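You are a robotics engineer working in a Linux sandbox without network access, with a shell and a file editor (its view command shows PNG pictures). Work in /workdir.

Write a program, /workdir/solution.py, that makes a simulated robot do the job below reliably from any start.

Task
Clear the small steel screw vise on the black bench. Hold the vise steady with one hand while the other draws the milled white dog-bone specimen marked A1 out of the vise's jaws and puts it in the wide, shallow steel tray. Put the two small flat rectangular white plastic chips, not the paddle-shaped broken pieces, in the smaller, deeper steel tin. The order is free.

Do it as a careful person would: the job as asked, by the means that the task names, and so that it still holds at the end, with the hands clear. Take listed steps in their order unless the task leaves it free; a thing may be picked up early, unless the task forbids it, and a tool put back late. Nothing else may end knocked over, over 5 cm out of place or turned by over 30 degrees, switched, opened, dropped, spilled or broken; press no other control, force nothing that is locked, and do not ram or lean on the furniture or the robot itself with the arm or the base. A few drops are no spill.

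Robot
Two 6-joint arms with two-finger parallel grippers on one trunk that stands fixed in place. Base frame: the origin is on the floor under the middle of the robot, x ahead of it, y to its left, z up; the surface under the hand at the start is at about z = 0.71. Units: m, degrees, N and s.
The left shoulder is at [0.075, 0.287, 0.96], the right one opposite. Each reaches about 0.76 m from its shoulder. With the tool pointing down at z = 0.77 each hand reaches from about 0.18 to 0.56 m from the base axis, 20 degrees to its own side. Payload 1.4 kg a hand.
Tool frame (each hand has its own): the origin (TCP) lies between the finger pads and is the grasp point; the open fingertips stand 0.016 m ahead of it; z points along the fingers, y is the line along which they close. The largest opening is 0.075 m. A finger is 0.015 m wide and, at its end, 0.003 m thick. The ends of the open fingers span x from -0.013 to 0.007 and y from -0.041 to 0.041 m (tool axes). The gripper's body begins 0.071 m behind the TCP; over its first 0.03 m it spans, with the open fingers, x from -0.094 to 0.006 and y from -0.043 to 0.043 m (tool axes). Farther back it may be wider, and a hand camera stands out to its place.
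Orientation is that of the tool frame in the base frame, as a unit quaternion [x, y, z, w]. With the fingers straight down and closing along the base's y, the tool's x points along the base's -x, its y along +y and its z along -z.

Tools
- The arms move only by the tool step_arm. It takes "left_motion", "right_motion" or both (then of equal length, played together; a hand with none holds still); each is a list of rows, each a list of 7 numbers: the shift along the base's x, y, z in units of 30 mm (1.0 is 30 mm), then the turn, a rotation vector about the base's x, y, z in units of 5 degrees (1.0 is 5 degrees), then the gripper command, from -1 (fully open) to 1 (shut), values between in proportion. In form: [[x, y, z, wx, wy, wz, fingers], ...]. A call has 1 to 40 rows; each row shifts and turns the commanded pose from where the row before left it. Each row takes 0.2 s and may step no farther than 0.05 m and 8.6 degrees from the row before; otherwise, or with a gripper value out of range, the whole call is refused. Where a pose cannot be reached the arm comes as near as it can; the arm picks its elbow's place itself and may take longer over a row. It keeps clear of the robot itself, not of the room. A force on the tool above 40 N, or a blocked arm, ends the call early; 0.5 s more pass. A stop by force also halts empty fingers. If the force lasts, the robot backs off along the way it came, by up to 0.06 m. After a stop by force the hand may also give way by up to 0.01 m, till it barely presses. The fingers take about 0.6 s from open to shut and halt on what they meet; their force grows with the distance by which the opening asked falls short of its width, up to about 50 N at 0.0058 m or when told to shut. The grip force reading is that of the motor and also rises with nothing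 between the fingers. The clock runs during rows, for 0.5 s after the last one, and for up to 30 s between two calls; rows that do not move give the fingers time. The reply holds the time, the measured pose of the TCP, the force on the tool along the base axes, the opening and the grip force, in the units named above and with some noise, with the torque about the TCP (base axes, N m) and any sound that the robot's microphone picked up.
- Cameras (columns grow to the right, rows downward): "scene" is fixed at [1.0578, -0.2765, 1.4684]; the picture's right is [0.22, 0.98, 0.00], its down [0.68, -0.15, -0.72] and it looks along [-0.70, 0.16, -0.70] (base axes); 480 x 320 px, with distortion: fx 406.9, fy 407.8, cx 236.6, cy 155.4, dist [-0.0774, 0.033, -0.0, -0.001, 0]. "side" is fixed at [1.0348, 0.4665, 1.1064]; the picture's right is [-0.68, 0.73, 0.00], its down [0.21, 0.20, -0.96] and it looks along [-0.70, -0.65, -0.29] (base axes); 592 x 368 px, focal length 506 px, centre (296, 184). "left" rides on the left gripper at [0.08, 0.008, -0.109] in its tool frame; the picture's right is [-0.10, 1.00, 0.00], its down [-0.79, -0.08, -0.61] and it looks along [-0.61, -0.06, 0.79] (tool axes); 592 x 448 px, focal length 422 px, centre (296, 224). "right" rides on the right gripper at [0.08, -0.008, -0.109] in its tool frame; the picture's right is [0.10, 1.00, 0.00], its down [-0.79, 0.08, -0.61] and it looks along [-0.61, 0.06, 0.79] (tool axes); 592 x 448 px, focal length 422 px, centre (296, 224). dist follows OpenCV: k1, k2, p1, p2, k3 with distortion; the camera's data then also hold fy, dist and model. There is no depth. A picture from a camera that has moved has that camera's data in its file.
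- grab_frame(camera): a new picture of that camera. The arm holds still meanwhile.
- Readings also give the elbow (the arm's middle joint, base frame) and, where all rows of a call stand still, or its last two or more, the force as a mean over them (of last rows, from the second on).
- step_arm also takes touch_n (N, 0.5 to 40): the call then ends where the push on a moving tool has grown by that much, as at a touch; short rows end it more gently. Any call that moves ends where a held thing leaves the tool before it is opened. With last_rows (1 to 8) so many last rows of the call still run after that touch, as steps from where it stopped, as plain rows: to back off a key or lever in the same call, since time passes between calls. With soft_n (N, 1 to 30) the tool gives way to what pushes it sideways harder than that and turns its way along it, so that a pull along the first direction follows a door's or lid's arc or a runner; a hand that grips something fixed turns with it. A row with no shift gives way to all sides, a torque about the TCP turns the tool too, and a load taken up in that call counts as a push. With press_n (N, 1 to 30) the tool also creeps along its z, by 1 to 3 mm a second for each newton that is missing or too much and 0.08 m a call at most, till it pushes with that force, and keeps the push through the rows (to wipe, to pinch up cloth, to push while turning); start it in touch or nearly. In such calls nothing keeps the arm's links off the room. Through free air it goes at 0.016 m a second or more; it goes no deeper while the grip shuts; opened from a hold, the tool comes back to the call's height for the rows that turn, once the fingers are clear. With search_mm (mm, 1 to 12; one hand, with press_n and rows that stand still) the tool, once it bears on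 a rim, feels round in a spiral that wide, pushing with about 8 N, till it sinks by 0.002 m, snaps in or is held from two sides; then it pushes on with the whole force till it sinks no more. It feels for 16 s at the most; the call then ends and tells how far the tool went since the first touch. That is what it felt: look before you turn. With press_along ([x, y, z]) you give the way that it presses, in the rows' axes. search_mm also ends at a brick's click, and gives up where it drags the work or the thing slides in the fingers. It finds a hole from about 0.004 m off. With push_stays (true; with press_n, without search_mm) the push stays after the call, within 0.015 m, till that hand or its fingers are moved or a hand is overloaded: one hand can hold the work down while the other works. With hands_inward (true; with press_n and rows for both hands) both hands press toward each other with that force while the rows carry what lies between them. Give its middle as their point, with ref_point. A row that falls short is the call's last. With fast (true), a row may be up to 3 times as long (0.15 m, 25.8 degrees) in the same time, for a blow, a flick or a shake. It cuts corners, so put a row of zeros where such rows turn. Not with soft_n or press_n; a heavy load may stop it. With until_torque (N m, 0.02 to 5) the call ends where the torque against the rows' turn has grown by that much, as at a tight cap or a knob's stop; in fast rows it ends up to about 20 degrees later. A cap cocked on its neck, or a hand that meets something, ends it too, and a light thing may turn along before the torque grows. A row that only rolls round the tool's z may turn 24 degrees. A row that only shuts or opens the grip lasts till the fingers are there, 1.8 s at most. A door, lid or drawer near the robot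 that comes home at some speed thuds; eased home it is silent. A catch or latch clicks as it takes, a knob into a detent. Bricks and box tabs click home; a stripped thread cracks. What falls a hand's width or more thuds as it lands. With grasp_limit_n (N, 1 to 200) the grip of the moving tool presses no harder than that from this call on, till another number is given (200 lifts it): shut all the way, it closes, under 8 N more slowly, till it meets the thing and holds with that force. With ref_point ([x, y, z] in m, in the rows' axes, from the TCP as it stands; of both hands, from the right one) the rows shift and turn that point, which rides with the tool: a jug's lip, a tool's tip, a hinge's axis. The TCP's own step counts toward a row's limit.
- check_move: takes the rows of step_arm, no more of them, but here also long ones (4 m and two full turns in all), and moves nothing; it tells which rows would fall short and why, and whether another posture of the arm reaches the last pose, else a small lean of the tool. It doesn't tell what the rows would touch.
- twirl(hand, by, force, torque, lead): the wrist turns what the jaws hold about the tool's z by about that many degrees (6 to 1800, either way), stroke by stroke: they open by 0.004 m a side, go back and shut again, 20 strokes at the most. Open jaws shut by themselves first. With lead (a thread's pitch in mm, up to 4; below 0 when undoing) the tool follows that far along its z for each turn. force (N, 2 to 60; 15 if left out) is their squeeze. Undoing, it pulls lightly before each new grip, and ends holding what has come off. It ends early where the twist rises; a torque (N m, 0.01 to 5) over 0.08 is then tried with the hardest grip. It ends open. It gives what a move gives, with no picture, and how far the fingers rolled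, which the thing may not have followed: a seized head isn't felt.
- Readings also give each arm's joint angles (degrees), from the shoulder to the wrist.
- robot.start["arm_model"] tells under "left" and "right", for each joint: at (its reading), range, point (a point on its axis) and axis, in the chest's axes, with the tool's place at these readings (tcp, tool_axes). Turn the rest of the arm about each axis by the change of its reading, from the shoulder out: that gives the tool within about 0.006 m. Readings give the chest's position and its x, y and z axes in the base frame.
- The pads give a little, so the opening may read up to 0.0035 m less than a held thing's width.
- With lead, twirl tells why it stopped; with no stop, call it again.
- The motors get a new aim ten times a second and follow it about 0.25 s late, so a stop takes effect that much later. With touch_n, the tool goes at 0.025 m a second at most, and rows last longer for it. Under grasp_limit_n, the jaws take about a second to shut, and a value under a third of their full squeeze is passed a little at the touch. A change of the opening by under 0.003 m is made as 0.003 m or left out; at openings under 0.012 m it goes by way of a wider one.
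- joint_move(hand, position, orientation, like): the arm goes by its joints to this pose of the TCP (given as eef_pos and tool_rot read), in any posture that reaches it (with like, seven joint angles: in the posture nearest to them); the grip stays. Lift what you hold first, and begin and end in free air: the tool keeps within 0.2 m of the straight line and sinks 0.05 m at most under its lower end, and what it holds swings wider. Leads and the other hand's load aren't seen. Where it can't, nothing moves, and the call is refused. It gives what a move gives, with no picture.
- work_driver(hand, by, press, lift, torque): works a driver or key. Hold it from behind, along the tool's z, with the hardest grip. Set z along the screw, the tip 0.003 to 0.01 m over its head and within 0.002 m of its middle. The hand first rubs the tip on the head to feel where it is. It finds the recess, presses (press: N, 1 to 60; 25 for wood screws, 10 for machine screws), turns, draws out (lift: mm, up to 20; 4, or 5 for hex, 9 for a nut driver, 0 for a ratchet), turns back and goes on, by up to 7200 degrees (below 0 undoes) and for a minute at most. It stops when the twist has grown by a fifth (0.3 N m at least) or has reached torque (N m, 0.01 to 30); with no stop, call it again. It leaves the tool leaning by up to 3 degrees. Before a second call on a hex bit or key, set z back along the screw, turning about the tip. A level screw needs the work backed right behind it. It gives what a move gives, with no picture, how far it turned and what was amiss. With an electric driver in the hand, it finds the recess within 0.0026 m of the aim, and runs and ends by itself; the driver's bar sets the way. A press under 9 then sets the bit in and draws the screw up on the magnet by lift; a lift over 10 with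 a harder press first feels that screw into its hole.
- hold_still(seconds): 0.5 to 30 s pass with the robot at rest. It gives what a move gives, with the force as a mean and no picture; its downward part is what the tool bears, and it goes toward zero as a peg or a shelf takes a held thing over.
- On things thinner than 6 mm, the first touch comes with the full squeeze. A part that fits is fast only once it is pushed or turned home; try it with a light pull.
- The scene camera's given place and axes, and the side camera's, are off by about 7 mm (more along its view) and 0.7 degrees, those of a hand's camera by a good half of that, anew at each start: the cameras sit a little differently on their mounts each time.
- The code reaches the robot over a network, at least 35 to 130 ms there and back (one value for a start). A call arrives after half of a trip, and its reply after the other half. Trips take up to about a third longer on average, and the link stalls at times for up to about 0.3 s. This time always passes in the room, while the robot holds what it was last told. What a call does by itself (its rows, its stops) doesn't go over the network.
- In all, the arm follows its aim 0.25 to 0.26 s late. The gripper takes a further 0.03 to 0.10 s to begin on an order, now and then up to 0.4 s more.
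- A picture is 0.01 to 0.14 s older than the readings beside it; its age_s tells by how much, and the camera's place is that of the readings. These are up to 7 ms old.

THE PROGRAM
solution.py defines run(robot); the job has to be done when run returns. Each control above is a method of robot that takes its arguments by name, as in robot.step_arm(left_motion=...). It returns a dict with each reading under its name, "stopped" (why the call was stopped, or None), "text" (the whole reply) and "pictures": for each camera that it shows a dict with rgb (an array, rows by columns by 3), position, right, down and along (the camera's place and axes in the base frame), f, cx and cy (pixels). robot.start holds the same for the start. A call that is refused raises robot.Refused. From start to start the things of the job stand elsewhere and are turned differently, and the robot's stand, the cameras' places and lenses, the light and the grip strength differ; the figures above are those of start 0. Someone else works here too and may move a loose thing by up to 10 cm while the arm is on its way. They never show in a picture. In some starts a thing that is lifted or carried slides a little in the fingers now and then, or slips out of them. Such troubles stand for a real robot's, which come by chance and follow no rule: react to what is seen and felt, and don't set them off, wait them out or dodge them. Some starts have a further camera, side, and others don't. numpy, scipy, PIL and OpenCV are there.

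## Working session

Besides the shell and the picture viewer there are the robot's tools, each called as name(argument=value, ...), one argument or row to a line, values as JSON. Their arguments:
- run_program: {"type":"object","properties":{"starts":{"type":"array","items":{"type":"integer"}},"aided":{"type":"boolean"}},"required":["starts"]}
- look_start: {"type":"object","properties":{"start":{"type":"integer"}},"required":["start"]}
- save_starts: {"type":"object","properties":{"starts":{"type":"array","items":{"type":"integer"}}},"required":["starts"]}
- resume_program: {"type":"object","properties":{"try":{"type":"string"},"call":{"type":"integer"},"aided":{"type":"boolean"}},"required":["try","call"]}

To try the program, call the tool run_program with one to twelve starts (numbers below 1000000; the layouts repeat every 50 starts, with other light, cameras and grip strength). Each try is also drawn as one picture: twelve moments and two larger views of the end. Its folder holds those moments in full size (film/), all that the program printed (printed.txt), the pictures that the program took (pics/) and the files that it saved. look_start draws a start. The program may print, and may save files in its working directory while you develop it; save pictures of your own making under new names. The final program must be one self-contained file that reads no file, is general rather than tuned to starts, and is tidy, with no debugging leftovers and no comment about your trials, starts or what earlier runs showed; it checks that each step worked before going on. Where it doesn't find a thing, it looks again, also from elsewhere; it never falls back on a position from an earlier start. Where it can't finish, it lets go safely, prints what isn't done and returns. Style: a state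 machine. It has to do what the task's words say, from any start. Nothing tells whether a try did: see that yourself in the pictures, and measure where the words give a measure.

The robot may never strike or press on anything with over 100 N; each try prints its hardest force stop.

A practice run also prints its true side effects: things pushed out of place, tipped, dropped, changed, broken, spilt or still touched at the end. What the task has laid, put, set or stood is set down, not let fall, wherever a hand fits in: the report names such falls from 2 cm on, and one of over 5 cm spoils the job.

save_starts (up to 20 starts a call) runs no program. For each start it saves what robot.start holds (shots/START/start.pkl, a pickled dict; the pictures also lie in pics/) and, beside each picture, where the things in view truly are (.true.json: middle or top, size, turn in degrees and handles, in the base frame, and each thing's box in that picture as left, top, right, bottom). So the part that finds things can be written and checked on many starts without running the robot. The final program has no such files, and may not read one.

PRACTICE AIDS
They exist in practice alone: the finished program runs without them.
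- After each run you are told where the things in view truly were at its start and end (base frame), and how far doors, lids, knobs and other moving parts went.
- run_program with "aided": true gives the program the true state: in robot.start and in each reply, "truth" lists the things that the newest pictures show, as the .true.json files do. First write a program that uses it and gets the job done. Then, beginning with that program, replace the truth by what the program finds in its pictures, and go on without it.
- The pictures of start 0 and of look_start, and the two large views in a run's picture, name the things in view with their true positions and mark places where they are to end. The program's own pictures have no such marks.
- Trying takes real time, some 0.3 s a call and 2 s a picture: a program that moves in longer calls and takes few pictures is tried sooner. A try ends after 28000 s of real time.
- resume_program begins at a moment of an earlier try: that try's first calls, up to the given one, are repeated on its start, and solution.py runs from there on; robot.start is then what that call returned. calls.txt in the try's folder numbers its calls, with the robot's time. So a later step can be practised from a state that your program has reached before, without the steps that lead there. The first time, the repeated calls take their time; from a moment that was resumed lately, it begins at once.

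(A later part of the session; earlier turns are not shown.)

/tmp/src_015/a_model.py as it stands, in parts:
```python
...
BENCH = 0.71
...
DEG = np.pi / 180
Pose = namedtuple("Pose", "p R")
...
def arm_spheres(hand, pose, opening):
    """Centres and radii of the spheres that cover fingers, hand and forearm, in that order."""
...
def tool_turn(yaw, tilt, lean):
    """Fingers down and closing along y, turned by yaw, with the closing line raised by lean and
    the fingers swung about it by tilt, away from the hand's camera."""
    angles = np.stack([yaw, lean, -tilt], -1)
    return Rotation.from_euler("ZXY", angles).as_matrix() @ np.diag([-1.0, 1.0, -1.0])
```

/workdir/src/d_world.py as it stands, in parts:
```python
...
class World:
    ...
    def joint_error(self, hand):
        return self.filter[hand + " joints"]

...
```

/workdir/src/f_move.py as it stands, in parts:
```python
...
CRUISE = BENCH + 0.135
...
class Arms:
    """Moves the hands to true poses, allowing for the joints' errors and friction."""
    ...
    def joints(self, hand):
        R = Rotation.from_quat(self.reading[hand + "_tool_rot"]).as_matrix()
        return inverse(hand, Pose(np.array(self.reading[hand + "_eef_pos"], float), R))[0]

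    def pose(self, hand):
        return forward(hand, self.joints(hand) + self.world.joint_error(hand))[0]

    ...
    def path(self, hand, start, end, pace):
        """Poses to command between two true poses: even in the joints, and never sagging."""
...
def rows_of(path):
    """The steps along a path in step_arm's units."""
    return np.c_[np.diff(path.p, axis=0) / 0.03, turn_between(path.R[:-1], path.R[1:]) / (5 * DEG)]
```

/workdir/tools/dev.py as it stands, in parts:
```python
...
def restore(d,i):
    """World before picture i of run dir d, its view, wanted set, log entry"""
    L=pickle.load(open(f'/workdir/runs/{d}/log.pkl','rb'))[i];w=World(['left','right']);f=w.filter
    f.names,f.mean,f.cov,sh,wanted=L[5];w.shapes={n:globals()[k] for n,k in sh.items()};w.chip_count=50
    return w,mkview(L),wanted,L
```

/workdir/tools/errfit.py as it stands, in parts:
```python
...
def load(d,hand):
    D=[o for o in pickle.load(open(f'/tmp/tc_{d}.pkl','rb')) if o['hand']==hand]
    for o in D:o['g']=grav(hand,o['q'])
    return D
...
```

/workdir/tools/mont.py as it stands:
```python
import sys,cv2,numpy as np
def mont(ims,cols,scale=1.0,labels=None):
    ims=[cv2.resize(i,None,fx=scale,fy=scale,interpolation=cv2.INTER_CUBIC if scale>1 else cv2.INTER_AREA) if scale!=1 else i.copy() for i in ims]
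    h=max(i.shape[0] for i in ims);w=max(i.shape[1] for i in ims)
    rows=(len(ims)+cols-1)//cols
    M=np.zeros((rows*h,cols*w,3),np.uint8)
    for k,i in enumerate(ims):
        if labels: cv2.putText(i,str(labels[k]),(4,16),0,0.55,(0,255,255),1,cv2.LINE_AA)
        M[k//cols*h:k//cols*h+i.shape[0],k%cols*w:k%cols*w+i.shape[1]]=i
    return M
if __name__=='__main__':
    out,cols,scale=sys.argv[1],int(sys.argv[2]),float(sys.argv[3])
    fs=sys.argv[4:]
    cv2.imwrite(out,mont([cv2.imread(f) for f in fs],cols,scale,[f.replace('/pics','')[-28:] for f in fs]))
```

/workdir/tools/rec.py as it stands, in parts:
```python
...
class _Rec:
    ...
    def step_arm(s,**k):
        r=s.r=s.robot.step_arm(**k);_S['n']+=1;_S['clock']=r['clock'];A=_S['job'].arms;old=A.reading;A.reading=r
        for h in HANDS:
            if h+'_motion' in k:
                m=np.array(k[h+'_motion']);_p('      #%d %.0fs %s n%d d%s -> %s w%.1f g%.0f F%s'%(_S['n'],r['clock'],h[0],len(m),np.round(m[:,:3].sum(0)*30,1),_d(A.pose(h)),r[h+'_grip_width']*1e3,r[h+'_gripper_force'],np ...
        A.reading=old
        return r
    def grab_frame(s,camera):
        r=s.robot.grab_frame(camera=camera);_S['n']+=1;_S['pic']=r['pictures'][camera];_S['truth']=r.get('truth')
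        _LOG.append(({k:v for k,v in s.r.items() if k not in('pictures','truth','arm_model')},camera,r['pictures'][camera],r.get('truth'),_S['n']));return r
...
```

run_program(
  starts=[3,21,23,25],
  aided=true,
)

```text
start 3: the program ran to its end; ended at 683 s after 377 calls; force stops 0; side effects: lower grip was pushed out of place; lower grip screw was changed; picture: runs/016_start3/film.png
truly, at the start (base frame, m): lower grip middle [0.557, 0.047, 0.732], turned -90.0 degrees; dog-bone specimen middle [0.644, 0.049, 0.721], turned -94.0 degrees; steel sample tray middle [0.481, -0.191, 0.727], turned 88.0 degrees; plastic offcut middle [0.598, 0.131, 0.712], turned 61.0 degrees; scrap tin middle [0.451, 0.349, 0.735], turned -24.0 degrees; plastic offcut middle [0.584, 0.179, 0.712], turned -62.0 degrees; lower grip clamp screw middle [0.579, 0.127, 0.74], turned to 480.0 degrees (shut 0.0, open 1320.0); lower grip jaw middle [0.58, 0.062, 0.739], slid to 0.002 (shut 0.0, open 0.006); green buffer plunger middle [0.68, 0.187, 0.764], slid to -0.0 (shut 0.0, open 0.019); red buffer plunger middle [0.688, 0.3, 0.764], slid to -0.0 (shut 0.0, open 0.019); spring buffer middle [0.68, 0.187, 0.73], turned -68.0 degrees; spent specimen piece middle [0.665, 0.125, 0.711], turned -180.0 degrees; blue buffer plunger middle [0.708, 0.247, 0.764], slid to -0.0 (shut 0.0, open 0.019); first strip end middle [0.67, 0.004, 0.711], turned to 0.0 degrees (shut 0.0, open 90.0); medium lab beaker middle [0.71, -0.09, 0.757], turned -80.0 degrees; spring buffer middle [0.688, 0.3, 0.73], turned -104.0 degrees
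truly, at the end (base frame, m): lower grip middle [0.52, 0.003, 0.732], turned -99.0 degrees; dog-bone specimen middle [0.464, -0.206, 0.724], turned -47.0 degrees; steel sample tray middle [0.481, -0.191, 0.727], turned 89.0 degrees; plastic offcut middle [0.46, 0.334, 0.718], turned 150.0 degrees; scrap tin middle [0.451, 0.349, 0.735], turned -24.0 degrees; plastic offcut middle [0.45, 0.351, 0.716], turned 48.0 degrees
truly, parts that move: lower grip clamp screw turns from 0 (shut) to 1320 (open) degrees: 480 at the start, 480 to 494.7 on the way, 494.7 at the end; lower grip jaw slides from 0 (shut) to 6 (open) mm: 2 at the start, 2 to 2.1 on the way, 2.1 at the end; green buffer plunger slides from 0 (shut) to 19 (open) mm: -0 at the start, -0 to -0 on the way, -0 at the end; red buffer plunger slides from 0 (shut) to 19 (open) mm: -0 at the start, -0 to -0 on the way, -0 at the end; blue buffer plunger slides from 0 (shut) to 19 (open) mm: -0 at the start, -0 to -0 on the way, -0 at the end; first strip end turns from 0 (shut) to 90 (open) degrees: 0 at the start, 0 to 0 on the way, 0 at the end; third bench drawer slides from 0 (shut) to 370 (open) mm: 0 at the start, 0 to 0 on the way, 0 at the end; second strip end turns from 0 (shut) to 90 (open) degrees: 0 at the start, 0 to 0 on the way, 0 at the end
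Setback: the left hand's fingers did not close on the chip.
Setback: no chip was found.

start 21: the program ran to its end; ended at 310 s after 185 calls; force stops 0; side effects: none; picture: runs/016_start21/film.png
truly, at the start (base frame, m): lower grip middle [0.557, -0.003, 0.732], turned -90.0 degrees; dog-bone specimen middle [0.644, -0.001, 0.721], turned -94.0 degrees; steel sample tray middle [0.476, -0.237, 0.727], turned 123.0 degrees; plastic offcut middle [0.462, 0.097, 0.712], turned 80.0 degrees; scrap tin middle [0.467, 0.343, 0.735], turned -54.0 degrees; plastic offcut middle [0.59, 0.105, 0.712], turned 163.0 degrees; lower grip clamp screw middle [0.579, 0.077, 0.74], turned to 480.0 degrees (shut 0.0, open 1320.0); lower grip jaw middle [0.58, 0.012, 0.739], slid to 0.002 (shut 0.0, open 0.006); green buffer plunger middle [0.68, 0.137, 0.764], slid to -0.0 (shut 0.0, open 0.019); red buffer plunger middle [0.688, 0.25, 0.764], slid to -0.0 (shut 0.0, open 0.019); spring buffer middle [0.68, 0.137, 0.73], turned -68.0 degrees; blue buffer plunger middle [0.708, 0.197, 0.764], slid to -0.0 (shut 0.0, open 0.019); spring buffer middle [0.688, 0.25, 0.73], turned -104.0 degrees; spent specimen piece middle [0.665, 0.075, 0.711], turned 180.0 degrees; spring buffer middle [0.708, 0.197, 0.73], turned -81.0 degrees; spent specimen piece middle [0.7, 0.085, 0.711], turned 5.0 degrees
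truly, at the end (base frame, m): lower grip middle [0.558, -0.003, 0.732], turned -90.0 degrees; dog-bone specimen middle [0.454, -0.237, 0.724], turned -100.0 degrees; steel sample tray middle [0.476, -0.237, 0.727], turned 123.0 degrees; plastic offcut middle [0.473, 0.339, 0.716], turned -155.0 degrees; scrap tin middle [0.467, 0.343, 0.735], turned -54.0 degrees; plastic offcut middle [0.457, 0.362, 0.716], turned -144.0 degrees; small spanner jaw middle [0.486, 0.737, 0.714], slid to -0.0 (shut 0.0, open 0.012)
truly, parts that move: lower grip clamp screw turns from 0 (shut) to 1320 (open) degrees: 480 at the start, 479.7 to 480.1 on the way, 479.7 at the end; lower grip jaw slides from 0 (shut) to 6 (open) mm: 2 at the start, 2 to 2 on the way, 2 at the end; green buffer plunger slides from 0 (shut) to 19 (open) mm: -0 at the start, -0 to -0 on the way, -0 at the end; red buffer plunger slides from 0 (shut) to 19 (open) mm: -0 at the start, -0 to -0 on the way, -0 at the end; blue buffer plunger slides from 0 (shut) to 19 (open) mm: -0 at the start, -0 to -0 on the way, -0 at the end; small spanner jaw slides from 0 (shut) to 12 (open) mm: -0 at the start, -0 to -0 on the way, -0 at the end; small spanner thumb screw turns from 0 (shut) to 1440 (open) degrees: 0 at the start, 0 to 0 on the way, 0 at the end; first strip end turns from 0 (shut) to 90 (open) degrees: 0 at the start, 0 to 0 on the way, 0 at the end

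start 23: the program ran to its end; ended at 336 s after 196 calls; force stops 0; side effects: none; picture: runs/016_start23/film.png
truly, at the start (base frame, m): lower grip middle [0.607, 0.047, 0.732], turned -90.0 degrees; dog-bone specimen middle [0.694, 0.049, 0.721], turned -94.0 degrees; steel sample tray middle [0.551, -0.305, 0.727], turned 125.0 degrees; plastic offcut middle [0.463, 0.113, 0.712], turned -40.0 degrees; scrap tin middle [0.474, 0.306, 0.735], turned -171.0 degrees; plastic offcut middle [0.523, 0.127, 0.712], turned 149.0 degrees; lower grip clamp screw middle [0.629, 0.127, 0.74], turned to 480.0 degrees (shut 0.0, open 1320.0); lower grip jaw middle [0.63, 0.062, 0.739], slid to 0.002 (shut 0.0, open 0.006); green buffer plunger middle [0.73, 0.187, 0.764], slid to -0.0 (shut 0.0, open 0.019); spent specimen piece middle [0.715, 0.125, 0.711], turned -180.0 degrees; spring buffer middle [0.73, 0.187, 0.73], turned -68.0 degrees; red buffer plunger middle [0.738, 0.3, 0.764], slid to -0.0 (shut 0.0, open 0.019); blue buffer plunger middle [0.758, 0.247, 0.764], slid to -0.0 (shut 0.0, open 0.019)
truly, at the end (base frame, m): lower grip middle [0.607, 0.048, 0.732], turned -88.0 degrees; dog-bone specimen middle [0.547, -0.282, 0.715], turned -55.0 degrees; steel sample tray middle [0.551, -0.305, 0.727], turned 125.0 degrees; plastic offcut middle [0.472, 0.309, 0.716], turned -74.0 degrees; scrap tin middle [0.474, 0.306, 0.735], turned -171.0 degrees; plastic offcut middle [0.499, 0.31, 0.716], turned 104.0 degrees
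truly, parts that move: lower grip clamp screw turns from 0 (shut) to 1320 (open) degrees: 480 at the start, 479.7 to 480 on the way, 479.7 at the end; lower grip jaw slides from 0 (shut) to 6 (open) mm: 2 at the start, 2 to 2 on the way, 2 at the end; green buffer plunger slides from 0 (shut) to 19 (open) mm: -0 at the start, -0 to -0 on the way, -0 at the end; red buffer plunger slides from 0 (shut) to 19 (open) mm: -0 at the start, -0 to -0 on the way, -0 at the end; blue buffer plunger slides from 0 (shut) to 19 (open) mm: -0 at the start, -0 to -0 on the way, -0 at the end; third bench drawer slides from 0 (shut) to 370 (open) mm: 0 at the start, 0 to 0 on the way, 0 at the end; first strip end turns from 0 (shut) to 90 (open) degrees: 0 at the start, 0 to 0 on the way, 0 at the end; second strip end turns from 0 (shut) to 90 (open) degrees: 0 at the start, 0 to 0 on the way, 0 at the end

start 25: the program ran to its end; ended at 350 s after 198 calls; force stops 0; side effects: none; picture: runs/016_start25/film.png
truly, at the start (base frame, m): lower grip middle [0.557, -0.053, 0.732], turned -90.0 degrees; dog-bone specimen middle [0.644, -0.051, 0.721], turned -94.0 degrees; steel sample tray middle [0.472, -0.241, 0.727], turned 160.0 degrees; plastic offcut middle [0.505, 0.185, 0.712], turned 5.0 degrees; scrap tin middle [0.493, 0.306, 0.735], turned -53.0 degrees; plastic offcut middle [0.624, -0.012, 0.712], turned 44.0 degrees; lower grip jaw middle [0.58, -0.038, 0.739], slid to 0.002 (shut 0.0, open 0.006); lower grip clamp screw middle [0.579, 0.027, 0.74], turned to 480.0 degrees (shut 0.0, open 1320.0); first strip end middle [0.67, -0.096, 0.711], turned to 0.0 degrees (shut 0.0, open 90.0); green buffer plunger middle [0.68, 0.087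, 0.764], slid to -0.0 (shut 0.0, open 0.019); aluminium strip middle [0.67, -0.046, 0.711], turned -90.0 degrees
truly, at the end (base frame, m): lower grip middle [0.559, -0.053, 0.732], turned -87.0 degrees; dog-bone specimen middle [0.451, -0.242, 0.724], turned -82.0 degrees; steel sample tray middle [0.472, -0.241, 0.727], turned 160.0 degrees; plastic offcut middle [0.492, 0.304, 0.716], turned 27.0 degrees; scrap tin middle [0.493, 0.306, 0.735], turned -53.0 degrees; plastic offcut middle [0.499, 0.332, 0.718], turned 143.0 degrees; small spanner jaw middle [0.485, 0.687, 0.714], slid to -0.0 (shut 0.0, open 0.012); emergency stop knob middle [0.557, 0.721, 0.855], turned to -0.0 degrees (shut 0.0, open 45.0); small spanner middle [0.491, 0.751, 0.714], turned -86.0 degrees
truly, parts that move: lower grip jaw slides from 0 (shut) to 6 (open) mm: 2 at the start, 2 to 2 on the way, 2 at the end; lower grip clamp screw turns from 0 (shut) to 1320 (open) degrees: 480 at the start, 480 to 480.2 on the way, 480.2 at the end; first strip end turns from 0 (shut) to 90 (open) degrees: 0 at the start, 0 to 0 on the way, 0 at the end; green buffer plunger slides from 0 (shut) to 19 (open) mm: -0 at the start, -0 to -0 on the way, -0 at the end; emergency stop knob turns from 0 (shut) to 45 (open) degrees: -0 at the start, -0 to -0 on the way, -0 at the end; small spanner jaw slides from 0 (shut) to 12 (open) mm: -0 at the start, -0 to -0 on the way, -0 at the end; small spanner thumb screw turns from 0 (shut) to 1440 (open) degrees: 0 at the start, 0 to 0 on the way, 0 at the end; red buffer plunger slides from 0 (shut) to 19 (open) mm: -0 at the start, -0 to -0 on the way, -0 at the end
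```

```bash
cd /workdir && python3 tools/sum.py '016*' | cut -c1-900
```

```text
016_start21 p3Lnc p4Lnc p5Ln p6Ln4c4 p8Lc10v p9Lc5v5 p10Lcv p11Lvs p13Rt p14Rtc p15Rv7s5tc p16Rtc p17Rc6v6s5c7c p18Rnvscc p19Rcvsc 
  hold_vise specr#38 p20Lcvsc (580 42 40.1 y90 l-3 t-42) s1.1/1.2/1.2 w30 o47 c3.6 sp23 d(-1 -1 -3) w29.9 g16 
  take specr#51 p21Rvs (630 -15 23.5 y3 l14 t38) s1.4/1.2/1.2 w2 o22 c2.4 sp25 d(-2 -1 -3) w1.4 g24 put specr#66 p22Rt 
  take chipl#88 p23Lvc (463 87 16.0 y-100 l0 t-1) s1.2/1.1/1.1 w18 o38 c0.2 sp63 d(1 -1 2) w17.3 g16 put chipl#107 p24Ln6 
  drag chipl#124 p25Lc4v5 p26Lvc 
  take chipl#146 p27Lvc (546 97 16.3 y-20 l0 t23) s1.2/1.1/1.0 w18 o38 c0.3 sp63 d(4 -2 2) w17.3 g16 put chipl#166 p28Ln4 
  finish chipl#184
016_start23 p4Lncc p5Lncc p6Lnc p7Lnccv p8Lv7 p9Lcv p10Lv p12Rt p13Rt p14Rn8ct p15Rt p16Rc13c12v13 p17Rnccvs p18Rvs6 
  hold_vise specl#36 p19Rvs (567 52 36.4 y2 l24 t45) s1.2/1.2/1.2 w26 o46 c6.2 sp79 d(1 -1 -1) w25.8 g16 
  take specl#50 p20Lvs (683 58 22.7 y-23 l-7 t48) s1.4/1.3/1.2 w2 o22 c4.7 sp15 d(-1 0 -3) w1.7 g20 put specl#65 
  hand_over specl#71 p21Lc4c4v4t4 p22Rv5s 
  take specr#88 p23Rs8 (449 -28 22.3 y89 l0 t-2) s1.4/1.2/1.4 w2 o22 c0.1 sp29 d(1 1 0) w1.1 g60 put specr#102 p24Rt6 
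  take chipl#120 p25Lcc (461 117 16.0 y-40 l0 t0) s1.1/1.1/1.2 w18 o38 c0.0 sp53 d(2 -1 0) w17.1 g16 put chipl#143 p26Ln4 
  take chipl#159 p27Lcv (521 132 16.0 y-31 l0 t6) s1.2/1.1/1.1 w18 o38 c0.0 sp28 d(0 0 2) w17.1 g16 put chipl#177 p28Ln 
  finish chipl#195
016_start25 p3Lnc p4Lnc p5Ln9c11 p6L p8L p9Lv p10Lv p11Lv p12Lvtc p13Rt15 p14Rvtc5 p15Rvt p16Rc13v4c4 p17Rcvcs p18Rvtcs 
  hold_vise specr#37 p19Lvs4 (583 -3 42.6 y-87 l3 t55) s1.2/1.5/1.2 w30 o50 c4.0 sp30 d(-4 -1 -3) w30.5 g16 
  take specr#50 p20Rs4 (634 -59 23.8 y5 l15 t35) s1.5/1.3/1.2 w2 o22 c3.3 sp26 d(2 2 1) w1.0 g48 put specr#65 p21Rvt p22Lc10n 
  take chipl#92 p23Lcn (512 182 16.0 y6 l0 t0) s1.2/1.2/1.2 w18 o38 c0.0 sp28 d(0 1 0) w17.2 g16 put chipl#111 p24Ln5 
  drag chipl#127 p25L p26Lv5c6 p27Lvc 
  take chipl#158 p28Lvtc (593 62 14.0 y-53 l0 t46) s1.2/1.2/1.1 w30 o44 c5.2 sp75 d(8 -2 2) w29.1 g17 put chipl#179 p29Ln5 
  finish chipl#197
016_start3 p3Ln p4Ln p5Ln6 p6Lnv p7Lv11c p8Lvc p9Lv p12Rt p13Rt p14Rv22c26t p15Rt p16Rn7v5c5 p17Rnvcs p18Rvcs 
  hold_vise specr#36 p19Lv4s4c (583 95 38.7 y92 l-0 t-42) s1.2/1.2/1.2 w30 o50 c4.7 sp24 d(-1 0 -1) w30.2 g21 
  take specr#49 p20Rvs (633 37 22.7 y9 l12 t47) s1.4/1.2/1.2 w2 o22 c3.7 sp21 d(0 -1 -2) w1.6 g28 put specr#64 p21Rn8v7t4 
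  take chipl#86 p22Lcc (587 172 16.3 y-62 l0 t23) s1.2/1.1/1.2 w18 o38 c0.4 sp29 d(3 -1 1) w17.0 g18 put chipl#105 p23Ln4 
  take chipl#122 p24L p25Lvc (602 124 15.7 y39 l0 t31) s1.3/1.4/1.4 w18 o38 c5.7 sp13 d(3 2 2) w19.4 g17 !!the left hand's fingers did not close on the chip!! p26Lv p27Lv p28Lv p29Lv p30Lv p31L p32Lv p33Lnv4 p34Lvt p35Lv p36Ln p37Lvt4 p38Lv4 p39Lnv p40L p41Lv p42Ln p43Lvt p44Ln p45Ln p46Lv p47Lv p48Lvt p49Lt7 p50Lvt8 p51Lnv p52Lvt p53Lvt p54Lnvt p55Lt4 p56L p57Rv p58Ln4 p59Rt p60Ln5 p61Rt p62R p63Rt p64Rt p65R p66Rt6 p67Rt p68L p69R p70Ln p71Rv6t4 p72Ln p73Rt p74Rt p75Rt p76Rvt p77Rv4t p78Rt p79Rvt p80Lv p81R p82Lnv p83Rvt p84Lnv p85Rvt p86R p87Rt p88Rt p89R p90R p91Rt !!no chip was found!! p92Lv4t p93Lv p94Lvt p95Lv p96Lv p97L p98Lv p99Lnv4 p100Lvt5 p101Lv p102Lnc 
  drag chipl#320 p103Lc p104Lv53c 
  take chipl#341 p105Lvc (561 144 16.2 y-35 l0 t14) s1.2/1.3/1.1 w30 o50 c0.5 sp28 d(2 -2 0) w29.1 g17 put chipl#359 p106Ln4 
  finish chipl#376
```

```bash
cd /workdir && awk '/STATE take chip.* #122/,/PIC 26/' runs/016_start3/dev.txt | cut -c1-170;  awk '/STATE drag chip.* #320/,/PIC 104/' runs/016_start3/dev.txt | cut -c1-170; python3 tools/mont.py v/a.png 3 0.8 runs/016_start3/o{25,26,27,102,103,104}.jpg
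```

```text
STATE take chip 2 left #122
   PLAN grip left chip 2 (602 125 15.7 y39 l0 t31) s1.5/1.4/1.4 w18 o38 c5.9 sp13 0.3s
      #123 224s l n11 d[ 147.1 -214.1   -2.8] -> (603 125 146.5 y39 l-1 t32) w37.7 g0 F[-4.  1.  1.]  
      #124 226s l n7 d[ -1.7   0.3 -80.6] -> (604 125 64.0 y39 l0 t31) w37.7 g0 F[-4.  3.  0.]  
      #125 227s l n3 d[-1.6  0.1  1.8] -> (598 127 51.5 y39 l1 t31) w37.7 g0 F[ 6. -3. -1.]  
   PIC 24 #126 left -tin -vise -tray -chip 2  0.3s
      #127 229s l n3 d[ 0.1 -0.  20. ] -> (596 128 67.4 y39 l2 t31) w37.7 g0 F[ 1. -1. -3.]  
      #128 230s l n4 d[ 1.5 -0.6 40. ] -> (602 127 116.6 y39 l0 t31) w37.7 g0 F[ 4. -2. -2.]  
      #129 232s l n2 d[-6.5  1.7 17.5] -> (596 128 139.4 y39 l1 t31) w37.7 g0 F[-2.  0. -0.]  
      #130 235s l n13 d[-60.2  41.6   1.1] -> (535 170 132.0 y-26 l-10 t18) w74.7 g0 F[ 7. -1. -1.]  
   PIC 25 #131 left -tin vise[559 38 -1]i2e(2 -9 -2) -tray chip 2[602 121 60]i2e(4 -10 -1)  0.3s
   PLAN grip left chip 2 (602 124 15.7 y39 l0 t31) s1.3/1.4/1.4 w18 o38 c5.7 sp13 0.3s
      #132 239s l n13 d[ 67.7 -43.3   0.7] -> (601 128 143.4 y38 l-0 t32) w37.7 g0 F[-4.  1.  0.]  
      #133 240s l n6 d[  0.9  -3.2 -77.6] -> (599 126 63.7 y39 l1 t31) w37.7 g0 F[-9.  5.  1.]  
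      #134 242s l n3 d[ 3.2 -1.7  2. ] -> (607 123 67.4 y39 l-1 t32) w37.7 g0 F[ 2. -0.  0.]  
      #135 243s l n2 d[ -4.7   1.8 -14.9] -> (601 125 50.0 y39 l0 t31) w37.7 g0 F[-4.  2. -1.]  
      #136 244s l n2 d[  1.1  -0.4 -13.7] -> (604 123 42.7 y39 l-1 t32) w37.7 g0 F[-4.  2.  2.]  
      #137 245s l n2 d[ -2.2   1.3 -10.7] -> (601 125 31.3 y39 l0 t31) w37.7 g0 F[-1.  0.  1.]  
      #138 246s l n2 d[ 0.9 -0.6 -6.2] -> (601 124 23.2 y39 l0 t31) w37.7 g0 F[-4.  1.  1.]  
      #139 247s l n2 d[ 1.7  0.  -4. ] -> (604 123 21.9 y39 l-0 t32) w37.7 g0 F[-10.   5.   3.]  
      #140 248s l n2 d[-1.4  1.5 -4. ] -> (604 125 19.5 y39 l-0 t32) w37.7 g0 F[-2.  2.  2.]  
      #141 249s l n2 d[-1.5 -0.1 -4. ] -> (603 124 17.9 y39 l0 t31) w37.7 g0 F[-3.  1.  4.]  
      #142 250s l n2 d[-0.6  0.3 -4. ] -> (603 124 17.7 y39 l0 t32) w37.7 g0 F[ 1. -0.  5.]  
      #143 251s l n2 d[-0.6  0.1 -4. ] -> (603 125 17.9 y39 l0 t32) w37.8 g1 F[ 4. -2.  6.]  
      #144 253s l n3 d[0. 0. 0.] -> (605 126 17.7 y39 l0 t32) w19.4 g17 F[ 2. -1.  5.]  
SETBACK the left hand's fingers did not close on the chip
STATE recover chip 2 left #144
STATE let_go chip 2 left #144
      #145 255s l n3 d[0. 0. 0.] -> (605 127 18.9 y38 l0 t32) w32.2 g0 F[-0. -0. -0.]  
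      #146 256s l n3 d[ 0. -0. 20.] -> (604 126 19.1 y39 l0 t32) w32.2 g0 F[ 5. -2. -1.]  
      #147 258s l n4 d[ 0.6  0.4 40. ] -> (600 127 52.7 y39 l1 t31) w32.2 g0 F[ 3. -1. -1.]  
      #148 260s l n6 d[ 1.5  0.9 80.7] -> (602 126 142.5 y39 l-0 t32) w32.2 g0 F[-2.  1.  0.]  
STATE choose chip 2 left #148
STATE locate chip 2 left #148
      #149 263s l n13 d[-63.9  32.   -1.7] -> (537 160 129.5 y-32 l-3 t16) w74.7 g0 F[ 6. -1.  0.]  
   PIC 26 #150 left -tin vise[560 36 -2]i3e(2 -7 -0) -tray  0.2s
STATE drag chip 3 left #320
   PLAN drag left chip 3 (601 129 23.5 y-34 l-11 t29) s2.2/2.1/1.3 w[-33.  39.] o0 c2.4 sp30 1.8s
      #321 604s l n14 d[ 215.3 -102.9   -9.4] -> (604 131 142.2 y-33 l-12 t30) w5.5 g0 F[-9.  1. -0.]  
      #322 606s l n6 d[ -2.6  -2.2 -68.6] -> (603 128 78.5 y-34 l-12 t30) w0.0 g16 F[ 1. -0.  2.]  
      #323 608s l n3 d[-2.3  1.  -4.9] -> (601 129 72.7 y-34 l-12 t29) w0.0 g15 F[2. 0. 2.]  
   PIC 103 #324 left -tin -vise -tray chip 3[598 119 51]i2e(3 -11 -1)  0.5s
   PLAN drag left chip 3 (602 128 23.5 y-34 l-11 t29) s1.3/1.6/1.3 w[-38.  32.] o0 c2.4 sp30 1.8s
      #325 611s l n3 d[ 1.5 -0.9  1.6] -> (600 129 69.9 y-34 l-12 t29) w0.0 g16 F[-8.  1.  0.]  
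      #326 612s l n2 d[  1.8  -0.6 -15. ] -> (599 129 54.6 y-34 l-12 t28) w0.0 g16 F[-6.  2.  1.]  
      #327 613s l n2 d[  2.9  -0.5 -12.5] -> (608 127 47.7 y-34 l-11 t31) w0.0 g15 F[5. 1. 2.]  
      #328 614s l n2 d[-6.   1.  -9.6] -> (601 128 34.9 y-34 l-11 t29) w0.0 g16 F[-2.  1.  2.]  
      #329 615s l n2 d[ 0.6 -0.2 -4.5] -> (598 128 28.5 y-34 l-12 t29) w0.0 g16 F[-5.  2.  2.]  
      #330 616s l n2 d[ 3.2 -0.1 -4. ] -> (601 128 22.4 y-34 l-12 t29) w0.0 g16 F[-7.  2.  2.]  
      #331 617s l n2 d[ 0.9  0.  -4. ] -> (605 127 21.6 y-34 l-11 t30) w0.0 g15 F[-8.  2.  3.]  
      #332 618s l n2 d[-3.   1.4  0.1] -> (604 127 20.3 y-34 l-11 t30) w0.0 g16 F[ 2. -1.  1.]  
      #333 619s l n2 d[-1.9  0.8 -4. ] -> (603 127 20.3 y-34 l-12 t30) w0.0 g15 F[ 8. -1.  0.]  
      #334 620s l n2 d[-1.   1.3 -4. ] -> (603 128 19.8 y-34 l-12 t30) w0.0 g15 F[-1.  0.  3.]  
      #335 621s l n2 d[-1.2 -0.2 -4. ] -> (603 127 19.6 y-34 l-11 t30) w0.0 g15 F[ 2. -0.  3.]  
      #336 624s l n12 d[-38.5  30.7   0.1] -> (577 151 19.0 y-35 l-11 t33) w0.0 g15 F[ 4. -2.  1.]  
STATE let_go chip 3 left #336
      #337 625s l n3 d[ 0. -0. 20.] -> (562 157 20.3 y-34 l-12 t29) w0.0 g15 F[ 4. -0.  1.]  
      #338 627s l n4 d[15.6 -5.5 39.7] -> (569 156 52.6 y-34 l-11 t30) w0.0 g16 F[-1.  0. -2.]  
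      #339 628s l n6 d[ 8.2 -4.8 82.2] -> (581 152 134.6 y-35 l-11 t33) w0.0 g16 F[ 0.  1. -2.]  
STATE choose chip 3 left #339
STATE locate chip 3 left #339
      #340 631s l n7 d[-70.2   5.4   5.6] -> (513 157 151.9 y-18 l-1 t11) w74.9 g0 F[-3.  1. -1.]  
   PIC 104 #341 left -tin vise[521 -8 -11]i53e(1 -11 -2) -tray chip 4[563 142 55]e(3 -11 1)  0.5s
```

View /workdir/v/a.png

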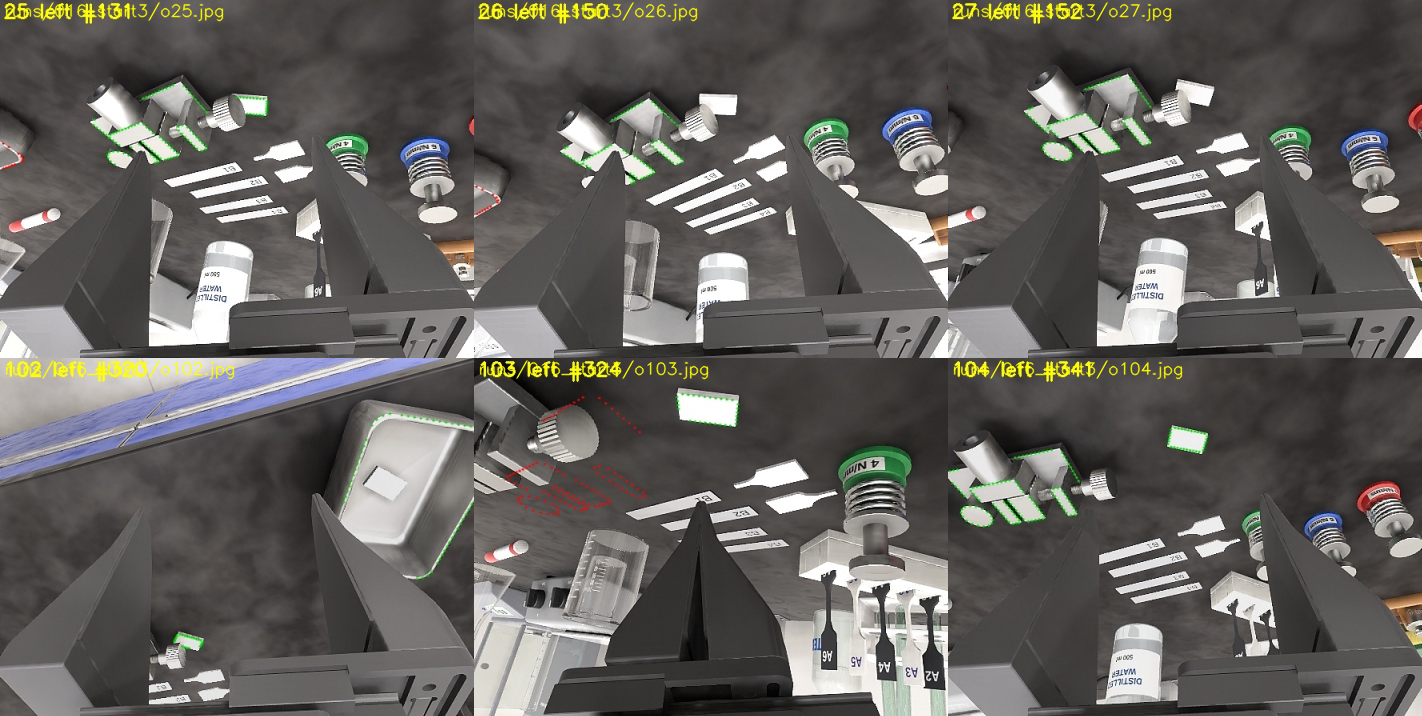

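```bash
cd /workdir && ls runs/016_start3 | grep -v '^o[0-9]' ; ls runs/016_start3/film; python3 - <<'E'
import pickle
LOG=pickle.load(open('runs/016_start3/log.pkl','rb'));last=None
for i,L in enumerate(LOG):
    for t in L[3] or []:
        if t['name']=='lower grip' or t['name']=='lower grip clamp screw':
            k=t['name'];cur=(tuple(round(x,3) for x in t['centre']),round(t.get('yaw',0)),t.get('value') or t.get('turned_to'))
            last=last or {}
            if last.get(k)!=cur or i>98:print(i,L[4],k,cur)
            last[k]=cur
print([t for t in LOG[25][3] if 'screw' in t['name']])
E
sed -n '318,326p' runs/016_start3/calls.txt | cut -c1-250
```

```text
calls.txt
dev.txt
film
film.png
log.pkl
pics
printed.txt
solution.py
00_0s.png
01_22s.png
02_58s.png
03_95s.png
04_125s.png
05_156s.png
06_212s.png
07_269s.png
08_336s.png
09_427s.png
10_567s.png
11_683s.png
0 2 lower grip ((0.557, 0.047, 0.732), -90, None)
0 2 lower grip clamp screw ((0.579, 0.127, 0.74), 0, None)
20 53 lower grip ((0.557, 0.047, 0.733), -89, None)
20 53 lower grip clamp screw ((0.578, 0.127, 0.74), 0, None)
22 91 lower grip ((0.557, 0.047, 0.732), -89, None)
26 150 lower grip ((0.558, 0.043, 0.732), -92, None)
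26 150 lower grip clamp screw ((0.583, 0.122, 0.74), 0, None)
99 314 lower grip ((0.558, 0.043, 0.732), -92, None)
99 314 lower grip clamp screw ((0.583, 0.122, 0.74), 0, None)
100 316 lower grip ((0.558, 0.043, 0.732), -92, None)
100 316 lower grip clamp screw ((0.583, 0.122, 0.74), 0, None)
101 318 lower grip ((0.558, 0.043, 0.732), -92, None)
101 318 lower grip clamp screw ((0.583, 0.122, 0.74), 0, None)
102 320 lower grip ((0.558, 0.043, 0.732), -92, None)
102 320 lower grip clamp screw ((0.583, 0.122, 0.74), 0, None)
103 324 lower grip ((0.52, 0.003, 0.732), -99, None)
103 324 lower grip clamp screw ((0.555, 0.078, 0.74), 0, None)
104 341 lower grip ((0.52, 0.003, 0.732), -99, None)
104 341 lower grip clamp screw ((0.555, 0.078, 0.74), 0, None)
105 345 lower grip ((0.52, 0.003, 0.732), -99, None)
105 345 lower grip clamp screw ((0.555, 0.078, 0.74), 0, None)
106 363 lower grip ((0.52, 0.003, 0.732), -99, None)
106 363 lower grip clamp screw ((0.555, 0.078, 0.74), 0, None)
[{'name': 'lower grip clamp screw', 'centre': [0.578, 0.127, 0.74], 'handles': [[0.578, 0.13, 0.74]], 'moves': 'turns', 'axis': [0.01, -1.0, 0.0], 'pivot': [0.578, 0.13, 0.74], 'now': 480.2, 'shut_open': [0.0, 1320.0]}]
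318 594.3 s grab_frame
319 596.6 s step_arm
320 596.7 s grab_frame
321 604.5 s step_arm
322 606.3 s step_arm
323 607.5 s step_arm
324 607.6 s grab_frame
325 611.0 s step_arm
326 612.0 s step_arm
```

```bash
cd /workdir && python3 - <<'E'
import pickle,glob,numpy as np
from scipy.spatial.transform import Rotation
np.set_printoptions(precision=3,suppress=True,linewidth=200)
for f in sorted(glob.glob('runs/*/log.pkl')):
    try:LOG=pickle.load(open(f,'rb'))
    except Exception as e:print(f,e);continue
    last={};li={}
    for i,L in enumerate(LOG):
        T=L[3] if len(L)>3 else None
        for t in T or []:
            k=t['name']
            if k in('lower grip','scrap tin','steel sample tray'):
                c=np.array(t['centre'])
                if k in last and np.linalg.norm(c-last[k][0])>.012:
                    j=li[k];print(f.split('/')[1],k,'pic',j,'->',i,last[k],c,round(t['yaw']),'clock',LOG[j][0]['clock'],L[0]['clock'])
                    for m in range(j,i+1):print('    ',m,LOG[m][1],[(h[0],np.array(LOG[m][0][h+'_eef_pos']),LOG[m][0][h+'_grip_width']) for h in('left','right')])
                last[k]=(c,round(t['yaw']));li[k]=i
E
ls runs
```

```text
007_start1 lower grip pic 5 -> 6 (array([ 0.507, -0.003,  0.732]), -90) [0.507 0.055 0.733] -108 clock 9.6 10.9
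     5 right [('l', array([0.22 , 0.42 , 0.929]), 0.0751), ('r', array([ 0.498, -0.089,  0.89 ]), 0.0751)]
     6 right [('l', array([0.22 , 0.419, 0.929]), 0.0751), ('r', array([ 0.546, -0.037,  0.829]), 0.0751)]
007_start1 lower grip pic 6 -> 7 (array([0.507, 0.055, 0.733]), -108) [0.507 0.099 0.732] -125 clock 10.9 16.0
     6 right [('l', array([0.22 , 0.419, 0.929]), 0.0751), ('r', array([ 0.546, -0.037,  0.829]), 0.0751)]
     7 left [('l', array([0.417, 0.277, 0.912]), 0.0751), ('r', array([ 0.217, -0.422,  0.924]), 0.0751)]
007_start3 lower grip pic 5 -> 6 (array([0.557, 0.047, 0.732]), -90) [0.473 0.066 0.732] -144 clock 10.3 13.6
     5 right [('l', array([0.22 , 0.421, 0.931]), 0.075), ('r', array([ 0.528, -0.039,  0.881]), 0.075)]
     6 right [('l', array([0.22 , 0.421, 0.931]), 0.075), ('r', array([0.574, 0.023, 0.817]), 0.075)]
016_start3 lower grip pic 102 -> 103 (array([0.558, 0.043, 0.732]), -92) [0.52  0.003 0.732] -99 clock 596.6 607.5
     102 left [('l', array([0.383, 0.241, 0.853]), 0.0747), ('r', array([ 0.181, -0.528,  0.93 ]), 0.075)]
     103 left [('l', array([0.598, 0.138, 0.782]), 0.0), ('r', array([ 0.181, -0.528,  0.93 ]), 0.075)]
003_start5
004_start0
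005_start23
006_start27
006_start9
007_start1
007_start11
007_start15
007_start2
007_start20
007_start24
007_start25
007_start3
007_start5
007_start8
008_start1
009_start2
010_start0
010_start1
010_start3
010_start4
011_start4
012_start4
013_start4
014_start4
015_start21
015_start23
015_start25
015_start3
016_start21
016_start23
016_start25
016_start3
```

```bash
cd /workdir && python3 - <<'E'
import pickle
LOG=pickle.load(open('runs/016_start3/log.pkl','rb'));last=None
for i,L in enumerate(LOG):
    for t in L[3] or []:
        if t['name']=='lower grip clamp screw' and t['now']!=last:last=t['now'];print(i,L[4],last)
E
head -22 runs/007_start1/calls.txt; cat > solution.py <<'E'
def run(robot):
    for i in range(6):
        robot.hold_still(seconds=0.5)
        r = robot.grab_frame(camera="scene")
        print(r["clock"], r["right_eef_pos"], [(t["name"], t["centre"], t.get("yaw"), t.get("now")) for t in r.get("truth", []) if t["name"] in ("lower grip", "lower grip clamp screw")])
E
```

```text
0 2 480.0
20 53 480.1
21 68 480.2
26 150 494.6
103 324 494.7
1 3.4 s step_arm
2 3.4 s grab_frame
3 3.5 s grab_frame
4 3.5 s grab_frame
5 3.6 s grab_frame
6 7.5 s step_arm
7 7.6 s grab_frame
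8 9.6 s step_arm
9 9.6 s grab_frame
10 10.9 s step_arm
11 11.0 s grab_frame
12 16.0 s step_arm
13 16.0 s grab_frame
14 18.0 s step_arm
15 18.0 s grab_frame
16 19.6 s step_arm
17 19.6 s grab_frame
18 21.4 s step_arm
19 21.4 s grab_frame
```

resume_program(
  try="007_start1",
  call=10,
  aided=true,
)

```text
start 1: the program crashed; ended at 12 s after 2 calls; force stops 0; side effects: none; picture: runs/017_start1/film.png
truly, at the start (base frame, m): lower grip middle [0.507, -0.003, 0.732], turned -90.0 degrees; dog-bone specimen middle [0.594, -0.001, 0.721], turned -94.0 degrees; steel sample tray middle [0.469, -0.177, 0.727], turned 149.0 degrees; plastic offcut middle [0.383, 0.119, 0.712], turned 120.0 degrees; scrap tin middle [0.478, 0.285, 0.735], turned 146.0 degrees; plastic offcut middle [0.58, 0.075, 0.712], turned -95.0 degrees; lower grip jaw middle [0.53, 0.012, 0.739], slid to 0.002 (shut 0.0, open 0.006); lower grip clamp screw middle [0.529, 0.077, 0.74], turned to 480.0 degrees (shut 0.0, open 1320.0); first strip end middle [0.62, -0.046, 0.711], turned to 0.0 degrees (shut 0.0, open 90.0); red buffer plunger middle [0.638, 0.25, 0.764], slid to -0.0 (shut 0.0, open 0.019); green buffer plunger middle [0.63, 0.137, 0.764], slid to -0.0 (shut 0.0, open 0.019); aluminium strip middle [0.62, 0.004, 0.711], turned -90.0 degrees; medium lab beaker middle [0.66, -0.14, 0.757], turned -80.0 degrees; blue buffer plunger middle [0.658, 0.197, 0.764], slid to -0.0 (shut 0.0, open 0.019); specimen half middle [0.644, -0.005, 0.722], turned -94.0 degrees; spring buffer middle [0.638, 0.25, 0.73], turned -104.0 degrees
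truly, at the end (base frame, m): lower grip middle [0.507, 0.099, 0.732], turned -125.0 degrees; dog-bone specimen middle [0.594, -0.001, 0.721], turned -94.0 degrees; steel sample tray middle [0.469, -0.177, 0.727], turned 149.0 degrees; plastic offcut middle [0.383, 0.119, 0.712], turned 120.0 degrees; scrap tin middle [0.478, 0.285, 0.735], turned 146.0 degrees; plastic offcut middle [0.58, 0.075, 0.712], turned -95.0 degrees; first strip end middle [0.62, -0.046, 0.711], turned to 0.0 degrees (shut 0.0, open 90.0); aluminium strip middle [0.62, 0.004, 0.711], turned -90.0 degrees; specimen half middle [0.644, -0.005, 0.722], turned -94.0 degrees; second strip end middle [0.651, -0.031, 0.711], turned to 0.0 degrees (shut 0.0, open 90.0); medium lab beaker middle [0.66, -0.14, 0.757], turned -80.0 degrees; aluminium strip middle [0.651, 0.019, 0.711], turned -90.0 degrees; lower grip jaw middle [0.534, 0.097, 0.739], slid to 0.002 (shut 0.0, open 0.006); third strip end middle [0.688, -0.043, 0.711], turned to 0.0 degrees (shut 0.0, open 90.0); spent specimen piece middle [0.615, 0.075, 0.711], turned 180.0 degrees; aluminium strip middle [0.688, 0.007, 0.711], turned -90.0 degrees
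truly, parts that move: lower grip jaw slides from 0 (shut) to 6 (open) mm: 2 at the start, 2 to 2 on the way, 2 at the end; lower grip clamp screw turns from 0 (shut) to 1320 (open) degrees: 480 at the start, 480 to 480 on the way, 480 at the end; first strip end turns from 0 (shut) to 90 (open) degrees: 0 at the start, 0 to 0 on the way, 0 at the end; red buffer plunger slides from 0 (shut) to 19 (open) mm: -0 at the start, -0 to -0 on the way, -0 at the end; green buffer plunger slides from 0 (shut) to 19 (open) mm: -0 at the start, -0 to -0 on the way, -0 at the end; blue buffer plunger slides from 0 (shut) to 19 (open) mm: -0 at the start, -0 to -0 on the way, -0 at the end; second strip end turns from 0 (shut) to 90 (open) degrees: 0 at the start, 0 to 0 on the way, 0 at the end; third strip end turns from 0 (shut) to 90 (open) degrees: 0 at the start, 0 to 0 on the way, 0 at the end
Traceback (most recent call last):
  File "solution.py", line 5, in run
    print(r["clock"], r["right_eef_pos"], [(t["name"], t["centre"], t.get("yaw"), t.get("now")) for t in r.get("truth", []) if t["name"] in ("lower grip", "lower grip clamp screw")])
          ~^^^^^^^^^
KeyError: 'clock'
```

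```bash
cd /workdir && grep -n -A3 'PIC 102 ' runs/016_start3/dev.txt | cut -c1-200; grep -B3 'PIC 102 ' runs/016_start3/dev.txt | cut -c1-200; python3 - <<'E'
import sys;sys.path.insert(0,'tools')
from dev import *
LOG=pickle.load(open('runs/016_start3/log.pkl','rb'))
w,v,_,L=restore('016_start3',103);e=w.joint_error('left');print(e/DEG)
class R:start=LOG[102][0]
A=Arms(R,w);s=A.pose('left');print(s,A.joints('left')/DEG)
g=Pose(np.array([.601,.129,CRUISE]),tool_turn(np.array(-34*DEG),np.array(29*DEG),np.array(-11*DEG)))
P=A.path('left',s,g,1.4);print(P.p)
c,r=arm_spheres('left',P,.075);print((c[...,2]-r).min(1)-BENCH)
rows=rows_of(P)
open('solution.py','w').write('''ROWS=%r
def run(robot):
    def rep(r):
        p=robot.grab_frame(camera="scene")
        print(r["clock"],r["left_eef_pos"],r["left_contact_force"],r["left_joint angles"],r["left_elbow"],[(t["centre"],t.get("yaw")) for t in p.get("truth",[]) if t["name"]=="lower grip"])
    rep(robot.hold_still(seconds=4))
    for i in range(0,len(ROWS),4):rep(robot.step_arm(left_motion=[r+[1] for r in ROWS[i:i+4]]))
    for i in range(4):rep(robot.step_arm(left_motion=[[0,0,-.6,0,0,0,1]]))
    rep(robot.hold_still(seconds=3))
'''%np.round(rows,4).tolist())
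E
```

```text
367:   PIC 102 #320 left tin[459 342 155]i2e(8 -7 -2) -vise -tray chip 3[597 120 51]e(2 -10 -1)  0.4s
368-STATE assign chip 2 left #320
369-   PLAN grip left chip 3 (592 123 16.1 y-41 l0 t27) s2.2/2.0/1.3 w30 o50 c35.6 sp40 0.4s
370-   PLAN drag left chip 3 (601 128 23.5 y-34 l-11 t29) s2.2/2.1/1.3 w[-22.  52.] o0 c2.4 sp30 1.9s
      #317 594s l n5 d[-73.7  87.8   5.3] -> (392 116 143.6 y-29 l-0 t-5) w74.7 g0 F[ 4. -3. -1.]  
   PIC 101 #318 left -tin vise[559 33 -4]i3e(1 -10 -2) -tray  0.3s
      #319 597s l n5 d[ -5.3 117.3  -3.9] -> (387 237 142.2 y-10 l0 t-6) w74.7 g0 F[ 4. -1.  0.]  
   PIC 102 #320 left tin[459 342 155]i2e(8 -7 -2) -vise -tray chip 3[597 120 51]e(2 -10 -1)  0.4s
[ 1.153  0.076 -0.279 -0.993  0.769 -0.577]
Pose(p=array([0.388, 0.236, 0.852]), R=array([[-0.979,  0.18 , -0.092],
       [ 0.179,  0.984,  0.02 ],
       [ 0.094,  0.003, -0.996]])) [ 9.825 33.497 91.958 61.161 89.362  1.175]
[[0.383 0.241 0.853]
 [0.419 0.227 0.852]
 [0.454 0.212 0.851]
 [0.486 0.197 0.849]
 [0.518 0.182 0.848]
 [0.547 0.167 0.847]
 [0.574 0.153 0.845]
 [0.599 0.139 0.844]]
[0.127 0.123 0.12  0.117 0.115 0.113 0.111 0.11 ]
```

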